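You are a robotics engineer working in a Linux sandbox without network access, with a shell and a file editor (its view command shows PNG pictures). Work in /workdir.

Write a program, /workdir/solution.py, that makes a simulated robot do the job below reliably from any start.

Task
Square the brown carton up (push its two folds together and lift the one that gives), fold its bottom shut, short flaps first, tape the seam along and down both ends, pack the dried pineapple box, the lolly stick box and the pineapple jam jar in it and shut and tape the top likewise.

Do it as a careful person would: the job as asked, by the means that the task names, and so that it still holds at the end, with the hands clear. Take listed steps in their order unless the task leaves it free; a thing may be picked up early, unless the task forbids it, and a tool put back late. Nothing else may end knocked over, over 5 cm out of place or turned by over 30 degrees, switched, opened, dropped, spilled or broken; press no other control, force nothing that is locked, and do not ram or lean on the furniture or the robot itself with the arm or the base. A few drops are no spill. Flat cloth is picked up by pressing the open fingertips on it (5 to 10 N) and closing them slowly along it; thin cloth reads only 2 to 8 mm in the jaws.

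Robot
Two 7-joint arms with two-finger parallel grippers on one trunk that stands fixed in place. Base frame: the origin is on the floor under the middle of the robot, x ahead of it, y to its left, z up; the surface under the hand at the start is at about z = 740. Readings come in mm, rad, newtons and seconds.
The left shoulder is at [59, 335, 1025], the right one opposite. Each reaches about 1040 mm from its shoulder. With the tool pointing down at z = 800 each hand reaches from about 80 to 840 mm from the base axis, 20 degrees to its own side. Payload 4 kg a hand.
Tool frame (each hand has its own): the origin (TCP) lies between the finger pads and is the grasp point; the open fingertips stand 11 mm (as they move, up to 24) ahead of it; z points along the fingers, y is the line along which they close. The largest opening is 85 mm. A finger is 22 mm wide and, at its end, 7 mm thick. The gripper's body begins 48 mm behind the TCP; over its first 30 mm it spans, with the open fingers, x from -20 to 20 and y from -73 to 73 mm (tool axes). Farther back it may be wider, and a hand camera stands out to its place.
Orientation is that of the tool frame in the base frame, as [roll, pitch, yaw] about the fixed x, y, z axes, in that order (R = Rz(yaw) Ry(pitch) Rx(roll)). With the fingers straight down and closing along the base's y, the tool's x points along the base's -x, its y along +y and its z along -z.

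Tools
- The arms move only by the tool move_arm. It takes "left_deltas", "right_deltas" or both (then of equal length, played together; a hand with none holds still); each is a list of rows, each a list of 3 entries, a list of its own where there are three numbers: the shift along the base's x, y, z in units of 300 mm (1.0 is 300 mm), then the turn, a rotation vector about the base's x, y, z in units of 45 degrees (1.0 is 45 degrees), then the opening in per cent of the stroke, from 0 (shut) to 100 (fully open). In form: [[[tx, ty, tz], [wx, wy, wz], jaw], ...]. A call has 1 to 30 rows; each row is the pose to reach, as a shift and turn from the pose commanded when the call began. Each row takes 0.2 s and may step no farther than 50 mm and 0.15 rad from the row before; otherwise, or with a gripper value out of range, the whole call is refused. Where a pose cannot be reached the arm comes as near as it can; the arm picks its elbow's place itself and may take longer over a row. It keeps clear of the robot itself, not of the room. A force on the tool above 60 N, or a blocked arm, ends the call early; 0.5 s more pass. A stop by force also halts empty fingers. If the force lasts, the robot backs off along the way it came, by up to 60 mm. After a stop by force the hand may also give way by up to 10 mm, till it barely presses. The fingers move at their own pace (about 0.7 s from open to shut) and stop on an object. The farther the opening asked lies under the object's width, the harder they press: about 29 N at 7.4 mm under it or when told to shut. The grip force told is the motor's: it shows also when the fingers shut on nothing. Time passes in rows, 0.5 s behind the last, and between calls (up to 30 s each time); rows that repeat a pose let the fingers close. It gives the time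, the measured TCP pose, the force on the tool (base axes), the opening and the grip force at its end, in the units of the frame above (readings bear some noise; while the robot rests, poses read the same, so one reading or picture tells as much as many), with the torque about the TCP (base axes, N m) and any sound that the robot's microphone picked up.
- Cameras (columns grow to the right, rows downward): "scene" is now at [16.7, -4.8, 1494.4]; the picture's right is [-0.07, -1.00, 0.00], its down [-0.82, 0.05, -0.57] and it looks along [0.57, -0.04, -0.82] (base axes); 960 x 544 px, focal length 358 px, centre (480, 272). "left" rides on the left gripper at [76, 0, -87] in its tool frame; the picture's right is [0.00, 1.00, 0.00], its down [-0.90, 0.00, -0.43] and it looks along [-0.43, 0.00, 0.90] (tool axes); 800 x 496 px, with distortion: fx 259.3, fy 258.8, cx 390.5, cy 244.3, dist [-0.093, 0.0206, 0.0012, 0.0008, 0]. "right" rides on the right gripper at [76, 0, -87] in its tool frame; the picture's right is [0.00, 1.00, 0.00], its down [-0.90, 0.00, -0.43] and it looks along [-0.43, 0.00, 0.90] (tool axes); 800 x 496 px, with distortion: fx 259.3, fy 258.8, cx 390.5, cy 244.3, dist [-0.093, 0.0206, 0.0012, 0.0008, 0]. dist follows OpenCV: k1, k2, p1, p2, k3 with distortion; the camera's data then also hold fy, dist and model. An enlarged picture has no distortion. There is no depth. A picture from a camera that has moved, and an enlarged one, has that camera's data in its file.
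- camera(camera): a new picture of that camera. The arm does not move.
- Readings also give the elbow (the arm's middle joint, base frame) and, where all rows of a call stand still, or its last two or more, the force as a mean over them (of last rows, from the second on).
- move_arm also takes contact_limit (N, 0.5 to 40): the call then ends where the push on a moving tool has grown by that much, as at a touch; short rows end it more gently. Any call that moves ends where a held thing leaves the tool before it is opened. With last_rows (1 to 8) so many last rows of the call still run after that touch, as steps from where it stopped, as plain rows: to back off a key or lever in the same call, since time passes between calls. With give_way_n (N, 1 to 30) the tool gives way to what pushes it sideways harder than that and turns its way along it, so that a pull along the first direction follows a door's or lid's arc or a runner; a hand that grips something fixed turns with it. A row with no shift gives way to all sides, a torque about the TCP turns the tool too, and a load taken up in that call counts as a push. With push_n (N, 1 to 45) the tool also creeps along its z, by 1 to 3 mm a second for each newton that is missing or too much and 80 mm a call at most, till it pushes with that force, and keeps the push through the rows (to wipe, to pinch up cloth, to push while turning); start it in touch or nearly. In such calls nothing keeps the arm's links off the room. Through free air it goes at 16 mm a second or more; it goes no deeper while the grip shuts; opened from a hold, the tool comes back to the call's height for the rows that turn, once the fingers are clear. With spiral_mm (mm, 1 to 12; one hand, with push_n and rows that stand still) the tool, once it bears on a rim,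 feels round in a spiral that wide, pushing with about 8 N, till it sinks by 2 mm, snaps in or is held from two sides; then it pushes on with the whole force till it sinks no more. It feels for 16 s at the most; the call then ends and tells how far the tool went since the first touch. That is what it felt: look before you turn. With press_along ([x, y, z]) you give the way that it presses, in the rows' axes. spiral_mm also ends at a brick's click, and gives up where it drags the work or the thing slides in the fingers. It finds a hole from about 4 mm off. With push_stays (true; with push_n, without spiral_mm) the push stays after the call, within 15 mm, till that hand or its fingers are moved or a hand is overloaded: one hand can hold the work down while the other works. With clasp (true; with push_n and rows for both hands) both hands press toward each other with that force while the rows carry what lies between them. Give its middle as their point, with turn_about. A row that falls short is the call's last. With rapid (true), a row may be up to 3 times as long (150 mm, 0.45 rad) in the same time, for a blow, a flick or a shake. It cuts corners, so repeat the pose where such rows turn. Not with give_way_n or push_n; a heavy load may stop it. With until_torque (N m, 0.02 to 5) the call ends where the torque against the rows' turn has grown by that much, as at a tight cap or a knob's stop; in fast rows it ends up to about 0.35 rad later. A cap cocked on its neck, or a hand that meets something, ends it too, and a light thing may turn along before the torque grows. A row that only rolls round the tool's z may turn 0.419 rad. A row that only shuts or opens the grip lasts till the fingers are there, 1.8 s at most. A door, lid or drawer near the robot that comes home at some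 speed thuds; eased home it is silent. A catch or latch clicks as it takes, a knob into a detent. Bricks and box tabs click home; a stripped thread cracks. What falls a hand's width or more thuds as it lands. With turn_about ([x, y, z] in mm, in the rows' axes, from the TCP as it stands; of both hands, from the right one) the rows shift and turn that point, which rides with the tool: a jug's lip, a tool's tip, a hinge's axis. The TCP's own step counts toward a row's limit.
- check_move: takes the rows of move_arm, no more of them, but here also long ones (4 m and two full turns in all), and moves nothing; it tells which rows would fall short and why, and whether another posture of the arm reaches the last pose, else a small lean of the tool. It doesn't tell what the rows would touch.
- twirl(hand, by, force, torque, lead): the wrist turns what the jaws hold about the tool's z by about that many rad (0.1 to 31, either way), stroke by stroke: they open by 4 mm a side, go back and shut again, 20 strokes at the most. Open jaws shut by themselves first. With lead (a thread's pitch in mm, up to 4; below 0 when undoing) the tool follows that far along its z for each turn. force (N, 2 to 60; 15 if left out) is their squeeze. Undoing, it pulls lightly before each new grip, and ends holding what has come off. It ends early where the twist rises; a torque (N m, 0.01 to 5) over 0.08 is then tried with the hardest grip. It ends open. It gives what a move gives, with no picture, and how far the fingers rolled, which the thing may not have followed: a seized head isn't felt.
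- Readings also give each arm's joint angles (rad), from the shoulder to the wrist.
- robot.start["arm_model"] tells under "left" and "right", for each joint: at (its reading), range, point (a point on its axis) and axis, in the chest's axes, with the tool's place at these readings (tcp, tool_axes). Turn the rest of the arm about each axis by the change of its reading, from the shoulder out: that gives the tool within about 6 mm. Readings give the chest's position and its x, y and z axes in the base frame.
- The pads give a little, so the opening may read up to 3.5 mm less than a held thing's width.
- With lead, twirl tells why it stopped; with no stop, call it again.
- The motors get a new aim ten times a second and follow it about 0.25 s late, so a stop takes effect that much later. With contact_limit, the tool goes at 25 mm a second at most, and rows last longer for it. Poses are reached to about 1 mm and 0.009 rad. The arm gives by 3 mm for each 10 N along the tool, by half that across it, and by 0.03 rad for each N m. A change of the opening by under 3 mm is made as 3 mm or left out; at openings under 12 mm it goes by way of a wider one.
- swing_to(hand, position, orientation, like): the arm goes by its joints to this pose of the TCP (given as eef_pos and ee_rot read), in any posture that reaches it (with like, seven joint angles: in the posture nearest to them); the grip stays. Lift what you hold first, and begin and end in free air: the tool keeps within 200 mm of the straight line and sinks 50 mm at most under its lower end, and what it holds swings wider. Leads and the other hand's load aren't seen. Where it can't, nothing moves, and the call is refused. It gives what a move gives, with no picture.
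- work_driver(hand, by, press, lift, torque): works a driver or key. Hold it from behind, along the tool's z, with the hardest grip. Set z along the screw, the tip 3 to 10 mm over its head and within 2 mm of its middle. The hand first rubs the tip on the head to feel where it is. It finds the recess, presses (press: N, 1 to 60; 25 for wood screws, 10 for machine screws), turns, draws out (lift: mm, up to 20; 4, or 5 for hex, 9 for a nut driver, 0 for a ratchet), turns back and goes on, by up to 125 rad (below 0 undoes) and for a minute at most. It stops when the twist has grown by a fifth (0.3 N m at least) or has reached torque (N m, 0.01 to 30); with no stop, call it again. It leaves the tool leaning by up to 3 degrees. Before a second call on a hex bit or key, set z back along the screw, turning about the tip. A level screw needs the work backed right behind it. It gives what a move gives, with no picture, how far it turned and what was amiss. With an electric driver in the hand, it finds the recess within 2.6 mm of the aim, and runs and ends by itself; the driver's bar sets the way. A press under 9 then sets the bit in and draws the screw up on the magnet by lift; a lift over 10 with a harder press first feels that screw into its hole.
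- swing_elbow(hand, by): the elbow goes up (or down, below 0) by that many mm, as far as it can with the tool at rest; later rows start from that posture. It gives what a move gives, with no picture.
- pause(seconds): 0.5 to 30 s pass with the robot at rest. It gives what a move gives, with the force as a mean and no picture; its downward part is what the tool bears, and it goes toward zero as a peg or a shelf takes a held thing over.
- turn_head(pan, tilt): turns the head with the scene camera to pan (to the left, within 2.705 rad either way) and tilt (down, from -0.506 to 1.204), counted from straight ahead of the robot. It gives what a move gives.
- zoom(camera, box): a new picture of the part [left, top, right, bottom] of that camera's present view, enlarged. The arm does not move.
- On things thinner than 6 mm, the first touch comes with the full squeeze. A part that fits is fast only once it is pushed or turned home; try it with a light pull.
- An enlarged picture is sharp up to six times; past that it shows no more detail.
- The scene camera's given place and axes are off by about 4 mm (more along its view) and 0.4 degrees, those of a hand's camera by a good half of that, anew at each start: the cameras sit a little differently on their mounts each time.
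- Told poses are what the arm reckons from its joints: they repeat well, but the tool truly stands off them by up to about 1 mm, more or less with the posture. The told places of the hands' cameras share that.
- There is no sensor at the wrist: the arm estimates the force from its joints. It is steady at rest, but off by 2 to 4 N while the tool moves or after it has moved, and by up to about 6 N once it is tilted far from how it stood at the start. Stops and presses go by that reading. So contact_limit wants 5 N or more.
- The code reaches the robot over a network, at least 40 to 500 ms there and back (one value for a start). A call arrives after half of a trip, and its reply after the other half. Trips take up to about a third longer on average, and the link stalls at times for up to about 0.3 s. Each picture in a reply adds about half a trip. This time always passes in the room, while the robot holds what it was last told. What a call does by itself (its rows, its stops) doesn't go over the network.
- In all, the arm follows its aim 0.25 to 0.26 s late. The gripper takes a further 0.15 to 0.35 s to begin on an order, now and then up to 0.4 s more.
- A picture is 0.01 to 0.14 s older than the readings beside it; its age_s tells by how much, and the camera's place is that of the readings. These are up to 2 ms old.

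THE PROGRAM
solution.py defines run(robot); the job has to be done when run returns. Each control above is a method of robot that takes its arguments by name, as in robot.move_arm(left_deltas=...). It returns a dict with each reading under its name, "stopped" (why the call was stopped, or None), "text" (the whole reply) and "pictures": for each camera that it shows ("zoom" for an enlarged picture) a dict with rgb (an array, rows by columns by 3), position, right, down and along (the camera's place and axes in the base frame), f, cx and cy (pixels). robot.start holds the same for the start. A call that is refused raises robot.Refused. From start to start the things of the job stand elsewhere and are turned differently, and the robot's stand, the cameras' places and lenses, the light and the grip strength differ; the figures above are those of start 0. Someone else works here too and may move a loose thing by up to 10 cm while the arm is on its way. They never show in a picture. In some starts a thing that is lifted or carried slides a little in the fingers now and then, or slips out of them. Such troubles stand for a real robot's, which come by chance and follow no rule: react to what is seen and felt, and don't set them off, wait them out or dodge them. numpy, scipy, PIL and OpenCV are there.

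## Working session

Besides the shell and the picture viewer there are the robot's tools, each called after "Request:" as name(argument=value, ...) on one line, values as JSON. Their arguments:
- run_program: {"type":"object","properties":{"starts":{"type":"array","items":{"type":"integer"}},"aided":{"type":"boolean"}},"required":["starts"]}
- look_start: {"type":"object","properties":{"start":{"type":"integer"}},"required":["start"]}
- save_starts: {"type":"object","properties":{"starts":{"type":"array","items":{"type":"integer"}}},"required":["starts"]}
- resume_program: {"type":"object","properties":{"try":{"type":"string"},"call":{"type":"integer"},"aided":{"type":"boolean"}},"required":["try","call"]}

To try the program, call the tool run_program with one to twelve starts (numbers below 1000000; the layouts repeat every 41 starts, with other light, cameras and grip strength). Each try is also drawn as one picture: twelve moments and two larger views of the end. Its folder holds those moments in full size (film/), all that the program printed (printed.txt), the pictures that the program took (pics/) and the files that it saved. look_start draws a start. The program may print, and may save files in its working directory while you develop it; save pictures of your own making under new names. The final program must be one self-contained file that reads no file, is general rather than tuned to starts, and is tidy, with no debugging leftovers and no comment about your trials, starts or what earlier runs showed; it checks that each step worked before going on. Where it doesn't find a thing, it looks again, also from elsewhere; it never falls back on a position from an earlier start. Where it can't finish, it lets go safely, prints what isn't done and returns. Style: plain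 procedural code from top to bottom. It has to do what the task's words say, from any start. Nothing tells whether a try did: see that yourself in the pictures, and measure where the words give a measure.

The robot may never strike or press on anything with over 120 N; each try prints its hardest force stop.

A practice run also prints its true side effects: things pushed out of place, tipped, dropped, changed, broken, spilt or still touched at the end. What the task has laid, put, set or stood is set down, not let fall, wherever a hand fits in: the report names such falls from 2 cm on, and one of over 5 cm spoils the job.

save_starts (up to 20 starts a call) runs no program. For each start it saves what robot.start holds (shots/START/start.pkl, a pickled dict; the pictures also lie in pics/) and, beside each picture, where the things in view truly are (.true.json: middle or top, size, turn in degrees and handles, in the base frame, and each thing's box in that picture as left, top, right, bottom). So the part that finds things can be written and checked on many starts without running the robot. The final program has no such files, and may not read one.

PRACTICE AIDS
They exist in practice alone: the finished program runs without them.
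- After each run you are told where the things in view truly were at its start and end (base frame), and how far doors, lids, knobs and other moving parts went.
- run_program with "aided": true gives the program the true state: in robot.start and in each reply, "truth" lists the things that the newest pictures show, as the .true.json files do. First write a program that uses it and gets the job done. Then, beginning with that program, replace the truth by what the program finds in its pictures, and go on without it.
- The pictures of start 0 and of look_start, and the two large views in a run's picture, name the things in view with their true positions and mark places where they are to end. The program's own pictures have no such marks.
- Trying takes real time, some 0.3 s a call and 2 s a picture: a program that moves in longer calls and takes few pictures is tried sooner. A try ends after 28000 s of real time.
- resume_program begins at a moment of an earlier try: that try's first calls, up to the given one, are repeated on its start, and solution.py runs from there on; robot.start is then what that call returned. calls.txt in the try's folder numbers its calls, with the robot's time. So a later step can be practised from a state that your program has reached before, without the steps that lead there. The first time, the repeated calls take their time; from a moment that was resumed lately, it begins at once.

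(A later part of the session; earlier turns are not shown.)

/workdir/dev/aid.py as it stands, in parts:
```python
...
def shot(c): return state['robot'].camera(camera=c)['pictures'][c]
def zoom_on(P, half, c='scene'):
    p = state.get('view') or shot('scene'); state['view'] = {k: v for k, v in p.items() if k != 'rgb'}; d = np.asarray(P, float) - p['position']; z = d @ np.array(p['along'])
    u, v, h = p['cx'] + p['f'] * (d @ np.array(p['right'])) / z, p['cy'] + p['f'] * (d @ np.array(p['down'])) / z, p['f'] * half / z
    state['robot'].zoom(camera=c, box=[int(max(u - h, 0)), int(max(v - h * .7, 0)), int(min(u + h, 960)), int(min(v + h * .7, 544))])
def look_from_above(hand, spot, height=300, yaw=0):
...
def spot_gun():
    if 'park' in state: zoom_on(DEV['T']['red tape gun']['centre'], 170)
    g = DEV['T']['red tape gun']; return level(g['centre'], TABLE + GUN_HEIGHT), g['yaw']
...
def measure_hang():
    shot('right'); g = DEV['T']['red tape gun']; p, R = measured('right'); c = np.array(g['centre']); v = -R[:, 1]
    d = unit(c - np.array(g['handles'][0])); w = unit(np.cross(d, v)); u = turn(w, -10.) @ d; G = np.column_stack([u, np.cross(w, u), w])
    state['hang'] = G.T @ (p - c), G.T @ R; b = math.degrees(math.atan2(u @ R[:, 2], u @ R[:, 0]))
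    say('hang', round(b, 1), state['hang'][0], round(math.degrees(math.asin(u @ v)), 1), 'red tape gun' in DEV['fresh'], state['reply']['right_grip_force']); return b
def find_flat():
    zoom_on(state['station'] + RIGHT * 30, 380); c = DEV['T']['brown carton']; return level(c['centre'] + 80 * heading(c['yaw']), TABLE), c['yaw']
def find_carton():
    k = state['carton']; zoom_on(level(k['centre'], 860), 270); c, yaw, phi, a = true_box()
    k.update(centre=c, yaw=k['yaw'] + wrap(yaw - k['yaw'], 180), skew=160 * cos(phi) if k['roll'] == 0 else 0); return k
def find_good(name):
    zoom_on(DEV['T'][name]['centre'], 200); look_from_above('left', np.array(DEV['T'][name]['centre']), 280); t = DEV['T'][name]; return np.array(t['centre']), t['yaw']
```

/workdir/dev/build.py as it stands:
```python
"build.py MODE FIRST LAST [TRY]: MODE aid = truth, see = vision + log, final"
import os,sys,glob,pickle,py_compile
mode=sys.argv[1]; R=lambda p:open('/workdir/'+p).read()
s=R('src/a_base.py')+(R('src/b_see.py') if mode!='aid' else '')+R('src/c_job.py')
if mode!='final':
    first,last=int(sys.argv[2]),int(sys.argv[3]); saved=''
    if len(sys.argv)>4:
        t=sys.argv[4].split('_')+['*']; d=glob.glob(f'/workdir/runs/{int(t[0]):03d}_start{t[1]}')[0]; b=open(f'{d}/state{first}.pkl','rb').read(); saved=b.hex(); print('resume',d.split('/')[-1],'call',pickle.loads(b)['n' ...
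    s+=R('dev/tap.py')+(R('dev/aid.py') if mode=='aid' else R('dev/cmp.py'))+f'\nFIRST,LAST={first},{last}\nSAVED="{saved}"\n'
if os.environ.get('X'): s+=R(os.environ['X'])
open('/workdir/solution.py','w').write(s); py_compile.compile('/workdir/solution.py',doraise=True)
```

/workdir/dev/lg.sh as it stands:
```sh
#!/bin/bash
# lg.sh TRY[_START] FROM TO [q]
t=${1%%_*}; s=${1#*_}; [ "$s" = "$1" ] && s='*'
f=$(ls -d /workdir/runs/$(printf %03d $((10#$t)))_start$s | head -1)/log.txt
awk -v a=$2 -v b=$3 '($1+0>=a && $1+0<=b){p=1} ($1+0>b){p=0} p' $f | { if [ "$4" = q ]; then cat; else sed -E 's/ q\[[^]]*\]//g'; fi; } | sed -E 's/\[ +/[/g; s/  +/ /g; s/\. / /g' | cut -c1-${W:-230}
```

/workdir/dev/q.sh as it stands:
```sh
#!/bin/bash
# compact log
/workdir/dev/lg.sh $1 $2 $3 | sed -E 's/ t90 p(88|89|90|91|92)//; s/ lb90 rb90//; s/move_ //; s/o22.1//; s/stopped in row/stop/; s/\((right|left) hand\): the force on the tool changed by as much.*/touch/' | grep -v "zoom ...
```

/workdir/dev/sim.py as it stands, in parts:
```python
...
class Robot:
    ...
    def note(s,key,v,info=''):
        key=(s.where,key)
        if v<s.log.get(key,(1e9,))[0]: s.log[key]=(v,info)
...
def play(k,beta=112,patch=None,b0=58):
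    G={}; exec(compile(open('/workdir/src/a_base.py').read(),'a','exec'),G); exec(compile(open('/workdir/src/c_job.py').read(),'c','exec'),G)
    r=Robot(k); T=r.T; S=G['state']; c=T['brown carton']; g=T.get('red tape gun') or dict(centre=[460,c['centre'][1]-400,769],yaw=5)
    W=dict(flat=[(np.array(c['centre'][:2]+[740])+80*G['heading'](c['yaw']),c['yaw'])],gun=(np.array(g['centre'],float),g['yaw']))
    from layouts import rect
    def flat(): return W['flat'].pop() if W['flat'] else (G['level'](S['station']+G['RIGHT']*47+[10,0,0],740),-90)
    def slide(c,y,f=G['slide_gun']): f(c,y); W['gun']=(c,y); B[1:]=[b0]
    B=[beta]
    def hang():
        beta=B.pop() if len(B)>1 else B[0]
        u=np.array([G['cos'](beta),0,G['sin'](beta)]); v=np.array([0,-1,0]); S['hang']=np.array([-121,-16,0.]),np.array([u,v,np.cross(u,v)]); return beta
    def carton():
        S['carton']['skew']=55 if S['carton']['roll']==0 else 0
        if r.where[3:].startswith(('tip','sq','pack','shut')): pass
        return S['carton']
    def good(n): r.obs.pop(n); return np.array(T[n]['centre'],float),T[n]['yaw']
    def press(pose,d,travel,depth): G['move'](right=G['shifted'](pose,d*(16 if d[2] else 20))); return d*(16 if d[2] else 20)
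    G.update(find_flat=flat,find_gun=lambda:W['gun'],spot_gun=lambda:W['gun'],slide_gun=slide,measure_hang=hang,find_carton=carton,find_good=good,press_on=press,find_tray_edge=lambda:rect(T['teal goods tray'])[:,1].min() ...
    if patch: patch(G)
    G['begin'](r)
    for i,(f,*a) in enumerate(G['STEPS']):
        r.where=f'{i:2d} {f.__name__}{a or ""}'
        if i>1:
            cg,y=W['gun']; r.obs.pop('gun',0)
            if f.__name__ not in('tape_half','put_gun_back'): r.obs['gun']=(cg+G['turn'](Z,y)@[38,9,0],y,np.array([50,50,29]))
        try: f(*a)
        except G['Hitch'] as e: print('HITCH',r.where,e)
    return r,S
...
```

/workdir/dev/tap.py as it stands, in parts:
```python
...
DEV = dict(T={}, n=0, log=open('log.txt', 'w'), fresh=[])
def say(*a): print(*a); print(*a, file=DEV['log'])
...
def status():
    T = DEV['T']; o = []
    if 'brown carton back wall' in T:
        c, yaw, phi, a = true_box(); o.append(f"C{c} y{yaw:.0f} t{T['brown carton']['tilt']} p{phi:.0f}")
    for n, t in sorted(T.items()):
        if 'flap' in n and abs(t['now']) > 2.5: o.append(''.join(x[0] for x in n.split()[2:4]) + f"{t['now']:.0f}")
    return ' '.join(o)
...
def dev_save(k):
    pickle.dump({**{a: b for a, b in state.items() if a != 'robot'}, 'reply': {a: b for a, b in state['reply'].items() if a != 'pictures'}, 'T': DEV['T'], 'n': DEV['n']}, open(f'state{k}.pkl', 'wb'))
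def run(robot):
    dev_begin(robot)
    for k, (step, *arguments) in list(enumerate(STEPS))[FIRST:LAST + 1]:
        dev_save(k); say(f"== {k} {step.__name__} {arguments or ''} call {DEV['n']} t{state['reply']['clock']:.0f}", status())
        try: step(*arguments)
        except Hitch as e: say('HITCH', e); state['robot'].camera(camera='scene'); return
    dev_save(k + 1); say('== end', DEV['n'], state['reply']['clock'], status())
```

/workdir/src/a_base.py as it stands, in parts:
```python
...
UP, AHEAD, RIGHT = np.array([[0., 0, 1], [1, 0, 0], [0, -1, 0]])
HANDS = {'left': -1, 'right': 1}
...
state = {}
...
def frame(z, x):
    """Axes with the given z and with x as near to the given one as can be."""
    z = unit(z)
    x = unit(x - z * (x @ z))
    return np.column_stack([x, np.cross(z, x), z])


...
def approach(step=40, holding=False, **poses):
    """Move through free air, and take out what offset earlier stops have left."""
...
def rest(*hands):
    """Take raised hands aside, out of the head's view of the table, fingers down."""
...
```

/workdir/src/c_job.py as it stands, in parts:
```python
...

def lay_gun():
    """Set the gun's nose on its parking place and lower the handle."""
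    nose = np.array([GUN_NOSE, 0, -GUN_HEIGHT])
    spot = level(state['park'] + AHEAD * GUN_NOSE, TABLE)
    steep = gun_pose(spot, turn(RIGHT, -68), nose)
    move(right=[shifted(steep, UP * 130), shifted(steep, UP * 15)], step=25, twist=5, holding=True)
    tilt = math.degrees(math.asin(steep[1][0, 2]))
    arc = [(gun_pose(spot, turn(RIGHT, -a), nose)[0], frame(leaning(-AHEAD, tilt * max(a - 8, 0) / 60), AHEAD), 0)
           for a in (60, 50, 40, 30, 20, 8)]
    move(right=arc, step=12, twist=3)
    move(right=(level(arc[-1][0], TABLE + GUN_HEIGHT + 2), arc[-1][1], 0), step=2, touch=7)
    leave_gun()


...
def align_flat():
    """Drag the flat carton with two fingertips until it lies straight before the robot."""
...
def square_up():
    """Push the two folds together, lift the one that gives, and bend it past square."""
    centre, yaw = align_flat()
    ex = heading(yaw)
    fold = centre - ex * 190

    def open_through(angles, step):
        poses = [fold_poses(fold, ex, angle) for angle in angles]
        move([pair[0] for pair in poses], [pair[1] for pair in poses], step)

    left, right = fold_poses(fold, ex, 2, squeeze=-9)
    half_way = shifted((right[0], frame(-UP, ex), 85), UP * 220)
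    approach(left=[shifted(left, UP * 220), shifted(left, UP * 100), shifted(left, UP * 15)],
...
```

```bash
cd /workdir && python3 - <<'EOF'
s=open('dev/aid.py').read()
s=s.replace("int(max(v - h * .7, 0)), int(min(u + h, 960)), int(min(v + h * .7, 544))","int(max(v - h * .567, 0)), int(min(u + h, 960)), int(min(v + h * .567, 544))")
s=s.replace("zoom_on(DEV['T']['red tape gun']['centre'], 170)","zoom_on(DEV['T']['red tape gun']['centre'], 400)")
s=s.replace("zoom_on(state['station'] + RIGHT * 30, 380)","zoom_on(state['station'] + RIGHT * 30, 520)").replace("860), 270)","850), 420)").replace("['centre'], 200); look","['centre'], 300); look")
s=s.replace("    say('hang'","    note('hang'")
s+='''
def calibrate(centre, yaw):
    axes = frame(-UP, AHEAD); view = axes @ [-.43, 0, .903]
    approach(**{h: (centre + RIGHT * side * 125 + AHEAD * 0 - view * 330 - axes @ [76, 0, -87] - AHEAD * 70, axes, 85) for h, side in HANDS.items()}); shot('left'); shot('right')
def see_tail():
    shot('right')
'''
open('dev/aid.py','w').write(s)
s=open('dev/tap.py').read()
s=s.replace('''dev_save(k); say(f"== {k}''','''dev_save(k); note(f"== {k}''').replace("say('HITCH', e)","say('HITCH', k, step.__name__, DEV['n'], str(e)[:120], status())")
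open('dev/tap.py','w').write(s)
s=open('src/c_job.py').read()
s=s.replace("""    centre, yaw = align_flat()
""","""    centre, yaw = align_flat()
    calibrate(centre, yaw)
""").replace("""    lay_gun()
    rest('right')""","""    lay_gun()
    see_tail()
    rest('right')""")
open('src/c_job.py','w').write(s)
s=open('dev/sim.py').read()
s=s.replace("G.update(find_flat","G.update(calibrate=lambda *a:0,see_tail=lambda:0,find_flat")
open('dev/sim.py','w').write(s)
EOF
python3 dev/build.py aid 0 17
```

```text
(no output)
```

Request:
run_program(starts=[2,17,26,30,35,36], aided=true)

```text
start 2: the program ran to its end; ended at 1106 s after 370 calls; force stops 0; side effects: none; picture: runs/051_start2/film.png
truly, at the start (base frame, mm): brown carton middle [445.0, -242.0, 742.0], turned -87.0 degrees; dried pineapple box middle [608.0, 119.0, 764.0], turned 161.0 degrees; brown carton inside top [403.0, -245.0, 823.0], turned -87.0 degrees; lolly stick box middle [636.0, 199.0, 759.0], turned 161.0 degrees; pineapple jam jar middle [582.0, 43.0, 774.0], turned 161.0 degrees; teal goods tray middle [610.0, 124.0, 745.0], turned 161.0 degrees; brown carton back wall middle [455.0, -402.0, 751.0], turned to 178.0 degrees (shut 90.0, open 0.0); brown carton back bottom flap middle [366.0, -407.0, 751.0], turned to 0.0 degrees (shut 90.0, open 0.0); brown carton left wall middle [443.0, -212.0, 748.0], turned to 2.0 degrees (shut 90.0, open 0.0); brown carton back top flap middle [544.0, -397.0, 751.0], turned to 0.0 degrees (shut 90.0, open 0.0); brown carton front bottom flap middle [357.0, -248.0, 742.0], turned to 0.0 degrees (shut 90.0, open 0.0); brown carton left bottom flap middle [359.0, -217.0, 748.0], turned to 0.0 degrees (shut 90.0,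 open 0.0); brown carton front top flap middle [534.0, -237.0, 742.0], turned to 0.0 degrees (shut 90.0, open 0.0); brown carton left top flap middle [528.0, -207.0, 748.0], turned to 0.0 degrees (shut 90.0, open 0.0); carton leaflet middle [819.0, -329.0, 873.0], turned -86.0 degrees
truly, at the end (base frame, mm): brown carton middle [511.0, -214.0, 790.0], turned -90.0 degrees; dried pineapple box middle [429.0, -257.0, 767.0], turned -89.0 degrees; lolly stick box middle [430.0, -258.0, 802.0], turned -89.0 degrees; pineapple jam jar middle [429.0, -156.0, 777.0], turned -19.0 degrees; brown carton right top flap middle [428.0, -288.0, 834.0], turned to 90.0 degrees (shut 90.0, open 0.0); brown carton right wall middle [429.0, -328.0, 790.0], turned to 88.1 degrees (shut 90.0, open 0.0); brown carton back top flap middle [388.0, -219.0, 838.0], turned to 90.3 degrees (shut 90.0, open 0.0); brown carton front top flap middle [471.0, -214.0, 838.0], turned to 90.3 degrees (shut 90.0, open 0.0); brown carton back wall middle [348.0, -219.0, 790.0], turned to 91.9 degrees (shut 90.0, open 0.0); brown carton left top flap middle [431.0, -145.0, 834.0], turned to 90.0 degrees (shut 90.0, open 0.0); red tape gun middle [491.0, -687.0, 769.0], turned 32.0 degrees
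truly, parts that move: brown carton back wall turns from 90 (shut) to 0 (open) degrees: 178 at the start, 49.6 to 178 on the way, 91.9 at the end; brown carton back bottom flap turns from 90 (shut) to 0 (open) degrees: 0 at the start, 0 to 90.3 on the way, 90 at the end; brown carton left wall turns from 90 (shut) to 0 (open) degrees: 2 at the start, 2 to 130.4 on the way, 88.1 at the end; brown carton back top flap turns from 90 (shut) to 0 (open) degrees: 0 at the start, -1.3 to 90.3 on the way, 90.3 at the end; brown carton front bottom flap turns from 90 (shut) to 0 (open) degrees: 0 at the start, 0 to 90.4 on the way, 90 at the end; brown carton left bottom flap turns from 90 (shut) to 0 (open) degrees: 0 at the start, 0 to 93.8 on the way, 89.7 at the end; brown carton front top flap turns from 90 (shut) to 0 (open) degrees: 0 at the start, -1.2 to 90.4 on the way, 90.3 at the end; brown carton left top flap turns from 90 (shut) to 0 (open) degrees: 0 at the start, 0 to 93.4 on the way, 90 at the end
== end 370 1104.7 C[ 429.5 -216.5  790. ] y-90 t90 p88 bb90 bt90 fb90 ft90 lb90 lt90 rb90 rt90

start 17: the program ran to its end; ended at 954 s after 364 calls; force stops 0; side effects: none; picture: runs/051_start17/film.png
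truly, at the start (base frame, mm): brown carton middle [389.0, -179.0, 742.0], turned -87.0 degrees; dried pineapple box middle [337.0, 103.0, 764.0], turned -7.0 degrees; brown carton inside top [347.0, -181.0, 823.0], turned -87.0 degrees; lolly stick box middle [326.0, 18.0, 759.0], turned -7.0 degrees; pineapple jam jar middle [348.0, 182.0, 774.0], turned -7.0 degrees; brown carton back wall middle [397.0, -339.0, 751.0], turned to 178.0 degrees (shut 90.0, open 0.0); brown carton back top flap middle [486.0, -334.0, 751.0], turned to 0.0 degrees (shut 90.0, open 0.0); brown carton back bottom flap middle [308.0, -343.0, 751.0], turned to 0.0 degrees (shut 90.0, open 0.0); brown carton front top flap middle [478.0, -175.0, 742.0], turned to 0.0 degrees (shut 90.0, open 0.0); red tape gun middle [442.0, -532.0, 769.0], turned 8.0 degrees; brown carton left top flap middle [473.0, -145.0, 748.0], turned to 0.0 degrees (shut 90.0, open 0.0); teal goods tray middle [337.0, 98.0, 745.0], turned -7.0 degrees; brown carton left wall middle [388.0, -149.0, 748.0], turned to 2.0 degrees (shut 90.0, open 0.0); brown carton front bottom flap middle [301.0, -183.0, 742.0], turned to 0.0 degrees (shut 90.0, open 0.0); brown carton left bottom flap middle [303.0, -153.0, 748.0], turned to 0.0 degrees (shut 90.0, open 0.0); carton leaflet middle [759.0, -279.0, 873.0], turned -94.0 degrees
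truly, at the end (base frame, mm): brown carton middle [512.0, -228.0, 790.0], turned -90.0 degrees; pineapple jam jar middle [430.0, -171.0, 777.0], turned 173.0 degrees; brown carton right top flap middle [429.0, -302.0, 834.0], turned to 90.0 degrees (shut 90.0, open 0.0); brown carton right wall middle [430.0, -342.0, 790.0], turned to 88.1 degrees (shut 90.0, open 0.0); brown carton back top flap middle [389.0, -233.0, 838.0], turned to 90.3 degrees (shut 90.0, open 0.0); brown carton front top flap middle [471.0, -228.0, 838.0], turned to 90.3 degrees (shut 90.0, open 0.0); red tape gun middle [441.0, -532.0, 769.0], turned 8.0 degrees; brown carton right bottom flap middle [429.0, -302.0, 745.0], turned to 89.7 degrees (shut 90.0, open 0.0); brown carton back wall middle [349.0, -233.0, 790.0], turned to 91.9 degrees (shut 90.0, open 0.0); brown carton left top flap middle [432.0, -159.0, 834.0], turned to 90.0 degrees (shut 90.0, open 0.0)
truly, parts that move: brown carton back wall turns from 90 (shut) to 0 (open) degrees: 178 at the start, 49.5 to 178 on the way, 91.9 at the end; brown carton back top flap turns from 90 (shut) to 0 (open) degrees: 0 at the start, -1.7 to 90.3 on the way, 90.3 at the end; brown carton back bottom flap turns from 90 (shut) to 0 (open) degrees: 0 at the start, 0 to 90.3 on the way, 90 at the end; brown carton front top flap turns from 90 (shut) to 0 (open) degrees: 0 at the start, -1.4 to 90.4 on the way, 90.3 at the end; brown carton left top flap turns from 90 (shut) to 0 (open) degrees: 0 at the start, 0 to 94 on the way, 90 at the end; brown carton left wall turns from 90 (shut) to 0 (open) degrees: 2 at the start, 2 to 130.5 on the way, 88.1 at the end; brown carton front bottom flap turns from 90 (shut) to 0 (open) degrees: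 0 at the start, 0 to 90.4 on the way, 90 at the end; brown carton left bottom flap turns from 90 (shut) to 0 (open) degrees: 0 at the start, 0 to 94.3 on the way, 89.7 at the end
== end 364 953.4 C[ 430.5 -230.5  790. ] y-90 t90 p88 bb90 bt90 fb90 ft90 lb90 lt90 rb90 rt90

start 26: the program ran to its end; ended at 974 s after 372 calls; force stops 0; side effects: none; picture: runs/051_start26/film.png
truly, at the start (base frame, mm): brown carton middle [471.0, -138.0, 742.0], turned -127.0 degrees; dried pineapple box middle [418.0, 133.0, 764.0], turned 105.0 degrees; brown carton inside top [437.0, -113.0, 823.0], turned -127.0 degrees; lolly stick box middle [500.0, 155.0, 759.0], turned 105.0 degrees; pineapple jam jar middle [341.0, 111.0, 774.0], turned 105.0 degrees; brown carton back top flap middle [447.0, -319.0, 751.0], turned to 0.0 degrees (shut 90.0, open 0.0); brown carton back wall middle [375.0, -266.0, 751.0], turned to 178.0 degrees (shut 90.0, open 0.0); teal goods tray middle [423.0, 134.0, 745.0], turned 105.0 degrees; brown carton front top flap middle [542.0, -191.0, 742.0], turned to 0.0 degrees (shut 90.0, open 0.0); brown carton left top flap middle [557.0, -164.0, 748.0], turned to 0.0 degrees (shut 90.0, open 0.0); brown carton left wall middle [489.0, -113.0, 748.0], turned to 2.0 degrees (shut 90.0, open 0.0); brown carton back bottom flap middle [304.0, -213.0, 751.0], turned to 0.0 degrees (shut 90.0, open 0.0); brown carton front bottom flap middle [399.0, -85.0, 742.0], turned to 0.0 degrees (shut 90.0, open 0.0); brown carton left bottom flap middle [420.0, -63.0, 748.0], turned to 0.0 degrees (shut 90.0, open 0.0); carton leaflet middle [810.0, -301.0, 873.0], turned -96.0 degrees
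truly, at the end (base frame, mm): brown carton middle [511.0, -197.0, 790.0], turned -90.0 degrees; pineapple jam jar middle [430.0, -140.0, 777.0], turned -75.0 degrees; brown carton right top flap middle [428.0, -271.0, 834.0], turned to 90.0 degrees (shut 90.0, open 0.0); brown carton right wall middle [429.0, -311.0, 790.0], turned to 88.4 degrees (shut 90.0, open 0.0); brown carton back top flap middle [388.0, -201.0, 838.0], turned to 90.3 degrees (shut 90.0, open 0.0); brown carton front top flap middle [470.0, -197.0, 838.0], turned to 90.3 degrees (shut 90.0, open 0.0); red tape gun middle [486.0, -638.0, 769.0], turned 9.0 degrees; brown carton back wall middle [347.0, -201.0, 790.0], turned to 91.6 degrees (shut 90.0, open 0.0); brown carton left top flap middle [430.0, -128.0, 834.0], turned to 90.0 degrees (shut 90.0, open 0.0)
truly, parts that move: brown carton back top flap turns from 90 (shut) to 0 (open) degrees: 0 at the start, -1.2 to 90.3 on the way, 90.3 at the end; brown carton back wall turns from 90 (shut) to 0 (open) degrees: 178 at the start, 49.5 to 178 on the way, 91.6 at the end; brown carton front top flap turns from 90 (shut) to 0 (open) degrees: 0 at the start, -1.1 to 90.4 on the way, 90.3 at the end; brown carton left top flap turns from 90 (shut) to 0 (open) degrees: 0 at the start, 0 to 94.2 on the way, 90 at the end; brown carton left wall turns from 90 (shut) to 0 (open) degrees: 2 at the start, 2 to 130.5 on the way, 88.4 at the end; brown carton back bottom flap turns from 90 (shut) to 0 (open) degrees: 0 at the start, 0 to 90.3 on the way, 90 at the end; brown carton front bottom flap turns from 90 (shut) to 0 (open) degrees: 0 at the start, 0 to 90.4 on the way, 90 at the end; brown carton left bottom flap turns from 90 (shut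) to 0 (open) degrees: 0 at the start, 0 to 93.4 on the way, 89.7 at the end
== end 372 973.3 C[ 429. -199.  790.] y-90 t90 p88 bb90 bt90 fb90 ft90 lb90 lt90 rb90 rt90

start 30: the program ran to its end; ended at 593 s after 218 calls; force stops 0; side effects: none; picture: runs/051_start30/film.png
truly, at the start (base frame, mm): brown carton middle [503.0, -144.0, 742.0], turned -113.0 degrees; dried pineapple box middle [461.0, 170.0, 764.0], turned 142.0 degrees; brown carton inside top [464.0, -128.0, 823.0], turned -113.0 degrees; lolly stick box middle [514.0, 236.0, 759.0], turned 142.0 degrees; pineapple jam jar middle [411.0, 107.0, 774.0], turned 142.0 degrees; brown carton back wall middle [441.0, -292.0, 751.0], turned to 178.0 degrees (shut 90.0, open 0.0); teal goods tray middle [464.0, 174.0, 745.0], turned 142.0 degrees; brown carton back top flap middle [523.0, -326.0, 751.0], turned to 0.0 degrees (shut 90.0, open 0.0); brown carton left wall middle [514.0, -116.0, 748.0], turned to 2.0 degrees (shut 90.0, open 0.0); brown carton front top flap middle [585.0, -178.0, 742.0], turned to 0.0 degrees (shut 90.0, open 0.0); brown carton left top flap middle [593.0, -149.0, 748.0], turned to 0.0 degrees (shut 90.0, open 0.0); brown carton back bottom flap middle [359.0, -257.0, 751.0], turned to 0.0 degrees (shut 90.0, open 0.0); brown carton front bottom flap middle [421.0, -110.0, 742.0], turned to 0.0 degrees (shut 90.0, open 0.0); brown carton left bottom flap middle [436.0, -83.0, 748.0], turned to 0.0 degrees (shut 90.0, open 0.0); carton leaflet middle [811.0, -226.0, 873.0], turned -81.0 degrees; red tape gun middle [489.0, -621.0, 769.0], turned 25.0 degrees
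truly, at the end (base frame, mm): brown carton middle [348.0, -202.0, 790.0], turned 90.0 degrees; dried pineapple box middle [431.0, -161.0, 767.0], turned 89.0 degrees; brown carton inside top [430.0, -202.0, 748.0], turned 90.0 degrees; lolly stick box middle [430.0, -158.0, 802.0], turned 90.0 degrees; pineapple jam jar middle [411.0, 108.0, 774.0], turned 141.0 degrees; teal goods tray middle [464.0, 174.0, 745.0], turned 142.0 degrees; brown carton right top flap middle [429.0, -88.0, 875.0], turned to 0.0 degrees (shut 90.0, open 0.0); brown carton right wall middle [430.0, -88.0, 790.0], turned to 88.5 degrees (shut 90.0, open 0.0); brown carton left top flap middle [430.0, -312.0, 875.0], turned to 0.0 degrees (shut 90.0, open 0.0); brown carton right bottom flap middle [431.0, -129.0, 746.0], turned to 89.9 degrees (shut 90.0, open 0.0); brown carton front top flap middle [348.0, -202.0, 879.0], turned to 0.7 degrees (shut 90.0, open 0.0); brown carton back top flap middle [511.0, -198.0, 879.0], turned to 0.2 degrees (shut 90.0, open 0.0); brown carton back wall middle [512.0, -198.0, 790.0], turned to 91.5 degrees (shut 90.0, open 0.0); brown carton left wall middle [430.0, -312.0, 790.0], turned to 88.5 degrees (shut 90.0, open 0.0); brown carton front bottom flap middle [389.0, -202.0, 742.0], turned to 90.2 degrees (shut 90.0, open 0.0); brown carton back bottom flap middle [471.0, -198.0, 742.0], turned to 90.2 degrees (shut 90.0, open 0.0)
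truly, parts that move: brown carton back wall turns from 90 (shut) to 0 (open) degrees: 178 at the start, 50.4 to 178 on the way, 91.5 at the end; brown carton back top flap turns from 90 (shut) to 0 (open) degrees: 0 at the start, -1.5 to 3.2 on the way, 0.2 at the end; brown carton left wall turns from 90 (shut) to 0 (open) degrees: 2 at the start, 2 to 129.6 on the way, 88.5 at the end; brown carton front top flap turns from 90 (shut) to 0 (open) degrees: 0 at the start, -1.8 to 2.3 on the way, 0.7 at the end; brown carton left top flap turns from 90 (shut) to 0 (open) degrees: 0 at the start, 0 to 0 on the way, 0 at the end; brown carton back bottom flap turns from 90 (shut) to 0 (open) degrees: 0 at the start, 0 to 90.3 on the way, 90.2 at the end; brown carton front bottom flap turns from 90 (shut) to 0 (open) degrees: 0 at the start, 0 to 90.4 on the way, 90.2 at the end; brown carton left bottom flap turns from 90 (shut) to 0 (open) degrees: 0 at the start, 0 to 94.2 on the way, 89.9 at the end
HITCH 12 pack 217 stopped in row 5 (left hand): the held thing left the tool C[ 430. -200.  790.] y90 t90 p88 bb90 fb90 lb90 rb90

start 35: the program ran to its end; ended at 240 s after 88 calls; force stops 0; side effects: none; picture: runs/051_start35/film.png
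truly, at the start (base frame, mm): brown carton middle [472.0, -58.0, 742.0], turned -123.0 degrees; dried pineapple box middle [449.0, 223.0, 764.0], turned 92.0 degrees; brown carton inside top [436.0, -36.0, 823.0], turned -123.0 degrees; lolly stick box middle [534.0, 227.0, 759.0], turned 92.0 degrees; pineapple jam jar middle [369.0, 220.0, 774.0], turned 92.0 degrees; brown carton back top flap middle [459.0, -241.0, 751.0], turned to 0.0 degrees (shut 90.0, open 0.0); brown carton front top flap middle [546.0, -107.0, 742.0], turned to 0.0 degrees (shut 90.0, open 0.0); brown carton left top flap middle [559.0, -79.0, 748.0], turned to 0.0 degrees (shut 90.0, open 0.0); teal goods tray middle [454.0, 224.0, 745.0], turned 92.0 degrees; brown carton back wall middle [385.0, -193.0, 751.0], turned to 178.0 degrees (shut 90.0, open 0.0); brown carton left wall middle [488.0, -33.0, 748.0], turned to 2.0 degrees (shut 90.0, open 0.0); brown carton back bottom flap middle [310.0, -145.0, 751.0], turned to 0.0 degrees (shut 90.0, open 0.0); brown carton front bottom flap middle [397.0, -10.0, 742.0], turned to 0.0 degrees (shut 90.0, open 0.0); brown carton left bottom flap middle [417.0, 13.0, 748.0], turned to 0.0 degrees (shut 90.0, open 0.0); carton leaflet middle [814.0, -218.0, 873.0], turned -101.0 degrees; red tape gun middle [483.0, -507.0, 769.0], turned -8.0 degrees
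truly, at the end (base frame, mm): brown carton middle [350.0, -199.0, 869.0], turned -88.0 degrees; dried pineapple box middle [449.0, 223.0, 764.0], turned 92.0 degrees; brown carton inside top [432.0, -197.0, 911.0], turned -88.0 degrees; lolly stick box middle [534.0, 227.0, 759.0], turned 92.0 degrees; pineapple jam jar middle [369.0, 220.0, 774.0], turned 92.0 degrees; red tape gun middle [474.0, -615.0, 769.0], turned -13.0 degrees; brown carton right wall middle [436.0, -311.0, 869.0], turned to 88.3 degrees (shut 90.0, open 0.0); brown carton right top flap middle [435.0, -311.0, 784.0], turned to -0.0 degrees (shut 90.0, open 0.0); brown carton right bottom flap middle [435.0, -270.0, 914.0], turned to 88.6 degrees (shut 90.0, open 0.0); brown carton back bottom flap middle [482.0, -200.0, 942.0], turned to 52.3 degrees (shut 90.0, open 0.0); brown carton front bottom flap middle [383.0, -198.0, 942.0], turned to 52.5 degrees (shut 90.0, open 0.0); teal goods tray middle [454.0, 224.0, 745.0], turned 92.0 degrees; brown carton back wall middle [514.0, -199.0, 869.0], turned to 91.7 degrees (shut 90.0, open 0.0)
truly, parts that move: brown carton back top flap turns from 90 (shut) to 0 (open) degrees: 0 at the start, -0.4 to 2.2 on the way, 1.1 at the end; brown carton front top flap turns from 90 (shut) to 0 (open) degrees: 0 at the start, -1.3 to 1.3 on the way, -0.1 at the end; brown carton left top flap turns from 90 (shut) to 0 (open) degrees: 0 at the start, 0 to 0 on the way, -0 at the end; brown carton back wall turns from 90 (shut) to 0 (open) degrees: 178 at the start, 49.8 to 178 on the way, 91.7 at the end; brown carton left wall turns from 90 (shut) to 0 (open) degrees: 2 at the start, 2 to 130.2 on the way, 88.3 at the end; brown carton back bottom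 flap turns from 90 (shut) to 0 (open) degrees: 0 at the start, 0 to 90.3 on the way, 52.3 at the end; brown carton front bottom flap turns from 90 (shut) to 0 (open) degrees: 0 at the start, 0 to 90.4 on the way, 52.5 at the end; brown carton left bottom flap turns from 90 (shut) to 0 (open) degrees: 0 at the start, 0 to 94.2 on the way, 88.6 at the end
HITCH 5 tape_half 87 stopped in row 18 (right hand): the held thing left the tool C[ 432. -199.  869.] y-88 t90 p88 bb52 fb52 lb89 rb89

start 36: the program ran to its end; ended at 1115 s after 370 calls; force stops 0; side effects: none; picture: runs/051_start36/film.png
truly, at the start (base frame, mm): brown carton middle [513.0, -82.0, 742.0], turned -112.0 degrees; dried pineapple box middle [533.0, 156.0, 764.0], turned -95.0 degrees; brown carton inside top [473.0, -66.0, 823.0], turned -112.0 degrees; lolly stick box middle [448.0, 163.0, 759.0], turned -95.0 degrees; pineapple jam jar middle [613.0, 149.0, 774.0], turned -95.0 degrees; brown carton back bottom flap middle [371.0, -197.0, 751.0], turned to 0.0 degrees (shut 90.0, open 0.0); brown carton back wall middle [453.0, -230.0, 751.0], turned to 178.0 degrees (shut 90.0, open 0.0); brown carton back top flap middle [536.0, -263.0, 751.0], turned to 0.0 degrees (shut 90.0, open 0.0); brown carton front bottom flap middle [430.0, -49.0, 742.0], turned to 0.0 degrees (shut 90.0, open 0.0); brown carton left bottom flap middle [445.0, -22.0, 748.0], turned to 0.0 degrees (shut 90.0, open 0.0); brown carton left wall middle [524.0, -54.0, 748.0], turned to 2.0 degrees (shut 90.0, open 0.0); brown carton front top flap middle [595.0, -115.0, 742.0], turned to 0.0 degrees (shut 90.0, open 0.0); brown carton left top flap middle [603.0, -85.0, 748.0], turned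 to 0.0 degrees (shut 90.0, open 0.0); teal goods tray middle [528.0, 156.0, 745.0], turned -95.0 degrees
truly, at the end (base frame, mm): brown carton middle [511.0, -199.0, 790.0], turned -90.0 degrees; lolly stick box middle [430.0, -241.0, 802.0], turned 90.0 degrees; pineapple jam jar middle [429.0, -140.0, 777.0], turned 85.0 degrees; brown carton right top flap middle [429.0, -271.0, 834.0], turned to 90.0 degrees (shut 90.0, open 0.0); brown carton right wall middle [429.0, -311.0, 790.0], turned to 89.3 degrees (shut 90.0, open 0.0); red tape gun middle [441.0, -587.0, 769.0], turned 12.0 degrees; brown carton front top flap middle [470.0, -199.0, 838.0], turned to 90.3 degrees (shut 90.0, open 0.0); brown carton back top flap middle [388.0, -200.0, 838.0], turned to 90.3 degrees (shut 90.0, open 0.0); brown carton back wall middle [347.0, -200.0, 790.0], turned to 90.7 degrees (shut 90.0, open 0.0); brown carton left top flap middle [430.0, -128.0, 834.0], turned to 90.0 degrees (shut 90.0, open 0.0); brown carton back bottom flap middle [388.0, -200.0, 742.0], turned to 90.0 degrees (shut 90.0, open 0.0)
truly, parts that move: brown carton back bottom flap turns from 90 (shut) to 0 (open) degrees: 0 at the start, 0 to 90.3 on the way, 90 at the end; brown carton back wall turns from 90 (shut) to 0 (open) degrees: 178 at the start, 49.7 to 178 on the way, 90.7 at the end; brown carton back top flap turns from 90 (shut) to 0 (open) degrees: 0 at the start, -1.2 to 90.3 on the way, 90.3 at the end; brown carton front bottom flap turns from 90 (shut) to 0 (open) degrees: 0 at the start, 0 to 90.5 on the way, 90 at the end; brown carton left bottom flap turns from 90 (shut) to 0 (open) degrees: 0 at the start, 0 to 94.2 on the way, 89.7 at the end; brown carton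 left wall turns from 90 (shut) to 0 (open) degrees: 2 at the start, 2 to 130.3 on the way, 89.3 at the end; brown carton front top flap turns from 90 (shut) to 0 (open) degrees: 0 at the start, -1.7 to 90.4 on the way, 90.3 at the end; brown carton left top flap turns from 90 (shut) to 0 (open) degrees: 0 at the start, 0 to 93 on the way, 90 at the end
== end 370 1114.3 C[ 429.  -199.5  790. ] y-90 t90 p89 bb90 bt90 fb90 ft90 lb90 lt90 rb90 rt90
```

```bash
cd /workdir; dev/q.sh 51_30 178 220 pack | sed -E 's/C\[.*(rb90|rt90|y90|fb90)//' | cut -c1-130; echo; dev/q.sh 51_35 80 90 | sed -E 's/C\[.*(rb89)//'; for s in 2 17 26 30 35 36; do echo "== $s"; grep "^hang" runs/051_start$s/log.txt | awk '{printf "%s %s%s%s | ", $2,$3,$4,$NF}'; echo; grep -o "heard: [a-z, ]*" runs/051_start$s/log.txt | sed 's/heard: //; s/ stopped.*//; s/rip/r/g; s/snap/S/g; s/, //g' | tr '\n' ' '; echo; done
```

```text
== 10 pack ['dried pineapple box'] call 178 t501 
183 t508 pack:642  |l [486 150 842] F[1 0 -1] o68.0/0
184 t511 pack:643  |l [486 150 782] F[2 0 2] o68.0/0
185 t512 pack:645  |l [486 150 782] F[1 0 2] o51.6/12
186 t515 pack:649  |l [486 150 979] F[0 1 -2] o51.6/12
188 t519 pack:653  |l [431 -192 977] F[1 0 -1] o51.6/12
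189 t526 pack:654  |l [431 -192 830] F[0 0 -1] o51.6/11
190 t527 pack:654  |l [431 -192 806] F[0 0 -1] o51.6/11
191 t532 pack:657  |l [431 -192 785] F[0 0 -1] o51.6/11 stop 18 touch
192 t533 pack:658  |l [431 -192 785] F[0 0 0] o62.0/0
193 t536 pack:659  |l [431 -192 975] F[1 0 1] o62.0/0
== 11 pack ['lolly stick box'] call 194 t540 
199 t548 pack:642  |l [539 217 834] F[0 -1 0] o62.0/0
200 t551 pack:643  |l [540 217 774] F[1 0 1] o62.0/0
201 t552 pack:645  |l [540 216 774] F[1 0 1] o44.4/12
202 t555 pack:649  |l [538 216 970] F[2 -1 -3] o44.4/11
204 t559 pack:653  |l [431 -190 971] F[0 2 0] o44.4/11
205 t565 pack:654  |l [431 -191 838] F[0 0 0] o44.4/11
206 t570 pack:657  |l [430 -192 817] F[0 0 0] o44.4/11 stop 19 touch
207 t571 pack:658  |l [431 -192 817] F[0 1 0] o54.8/0
208 t574 pack:659  |l [430 -191 1007] F[1 1 0] o54.8/0
== 12 pack ['pineapple jam jar'] call 209 t578 
214 t586 pack:642  |l [411 114 849] F[1 -1 2] o68.0/0
215 t589 pack:643  |l [411 113 789] F[1 1 2] o68.0/0
216 t591 pack:645  |l [411 113 790] F[1 1 2] o52.0/19
217 t592 pack:649  |l [411 114 869] F[1 0 0] o47.6/0 stop 5 (left hand): the held thing left the tool; the commanded pose is now t
HITCH 12 pack 217 stop 5 (left hand): the held thing left the tool 

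80 t224 look_from_above:761  |r [491 -598 1013] F[-1 0 0] o0.0/19
82 t226 seize_gun:257  |r [347 -614 858] F[0 -2 0] o59.6/0
83 t230 seize_gun:258  |r [347 -615 788] F[-1 -2 1] o59.6/0
84 t233 seize_gun:260  |r [346 -615 788] F[0 -3 1] o22.0/27
85 t234 slide_gun:271  |r [346 -615 788] F[0 1 5] o22.0/27
86 t236 lift_gun:309  |r [346 -615 788] F[1 -1 3] o22.0/16
87 t240 lift_gun:313  |r [448 -616 948] F[0 1 0] o18.5/0 stop 18 (right hand): the held thing left the tool; the commanded pose i
HITCH 5 tape_half 87 stop 18 (right hand): the held thing left the tool 
== 2
104.6 [-125.1-17.132.6 | 115.3 [-124.8-16.32.4 | 115.5 [-124.2-16.732.1 | 110.1 [-125.-16.432.4 | 110.7 [-131.9-16.32.1 | 104.3 [-125.3-16.832.2 | 115.7 [-125.6-17.932.2 | 116.0 [-124.5-16.332.3 | 104.1 [-124.8-16.732.1 | 113.2 [-124.2-16.832.3 | 113.4 [-124.9-16.632.0 | 
r rrr r r S r rrr r r S r rrrr r rSr S r rrr r rrSr S 
== 17
108.4 [-126.-16.333.9 | 108.2 [-126.4-15.933.9 | 108.1 [-126.6-16.133.9 | 108.2 [-125.7-16.833.8 | 109.2 [-126.8-16.733.7 | 109.2 [-126.4-15.933.8 | 108.3 [-127.3-16.133.6 | 108.2 [-126.6-16.233.7 | 
r rrrr r rr S r rrrr r rr S r rrr r rSr S r rrr r rSr S 
== 26
107.2 [-126.2-15.721.7 | 111.1 [-125.6-17.121.5 | 111.1 [-125.8-17.21.2 | 105.5 [-126.3-15.822.0 | 113.4 [-125.5-16.21.5 | 113.8 [-126.3-16.321.2 | 107.2 [-125.7-16.521.7 | 114.8 [-125.7-16.621.8 | 114.8 [-126.3-16.921.7 | 105.5 [-126.6-16.522.2 | 114.0 [-125.6-16.322.1 | 114.3 [-126.1-15.721.5 | 
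r rrr r rr S r rrrr r rr S r rrr r rrSr S r rrrr r rSr S 
== 30
108.2 [-126.4-14.936.8 | 108.7 [-126.2-17.437.0 | 108.3 [-125.7-16.236.5 | 108.5 [-124.9-16.437.0 | 
r rrr r r S r rrr r r S 
== 35


== 36
105.0 [-126.1-17.426.6 | 114.6 [-125.1-17.726.3 | 114.5 [-125.1-17.426.2 | 104.3 [-125.1-16.925.9 | 114.2 [-124.3-17.626.4 | 114.2 [-124.8-17.425.9 | 104.6 [-125.9-17.826.0 | 113.3 [-126.3-17.826.1 | 113.9 [-126.4-17.226.1 | 104.3 [-125.9-18.626.7 | 114.2 [-126.2-17.626.1 | 114.4 [-125.9-17.226.5 | 
r rrrr r rr S r rrr r rr S r rrr r rrSr S r rrr r S 
```

```bash
cd /workdir && ls && ls src dev runs | head -120 && wc -l src/* dev/*.py
```

```text
__pycache__
dev
pics
runs
shots
solution.py
src
start0
dev:
aid.py
build.py
c.py
clear.py
e1.py
e10.py
e11.py
e12.py
e2.py
e3.py
e4.py
e5.py
e6.py
e7.py
e8.py
e9.py
g.py
k2.py
kin.py
layouts.py
lg.sh
lib0.py
mk.sh
mock.py
mont.py
q.sh
sim.py
square_v1.py
st.py
tap.py
vis.py
x1.py

runs:
004_start0
005_start0
006_start38
007_start38
008_start38
009_start38
010_start38
011_start38
012_start38
013_start38
014_start38
015_start38
016_start38
017_start38
018_start38
019_start38
020_start38
021_start38
022_start38
023_start38
024_start38
025_start38
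026_start38
027_start38
028_start38
029_start38
030_start38
031_start38
032_start38
033_start38
034_start38
035_start38
036_start38
037_start38
038_start38
039_start38
040_start34
040_start40
041_start40
042_start40
043_start40
044_start40
045_start40
046_start40
047_start40
048_start40
049_start40
050_start40
051_start17
051_start2
051_start26
051_start30
051_start35
051_start36

src:
a_base.py
c_job.py
  243 src/a_base.py
  455 src/c_job.py
   38 dev/aid.py
   11 dev/build.py
   35 dev/c.py
   27 dev/clear.py
   15 dev/e1.py
   17 dev/e10.py
   16 dev/e11.py
   17 dev/e12.py
   48 dev/e2.py
   56 dev/e3.py
   18 dev/e4.py
   22 dev/e5.py
   15 dev/e6.py
   25 dev/e7.py
    8 dev/e8.py
    3 dev/e9.py
   31 dev/g.py
   20 dev/k2.py
   23 dev/kin.py
   13 dev/layouts.py
  126 dev/lib0.py
   33 dev/mock.py
   12 dev/mont.py
   86 dev/sim.py
   48 dev/square_v1.py
    3 dev/st.py
   52 dev/tap.py
   34 dev/vis.py
   12 dev/x1.py
 1562 total
```

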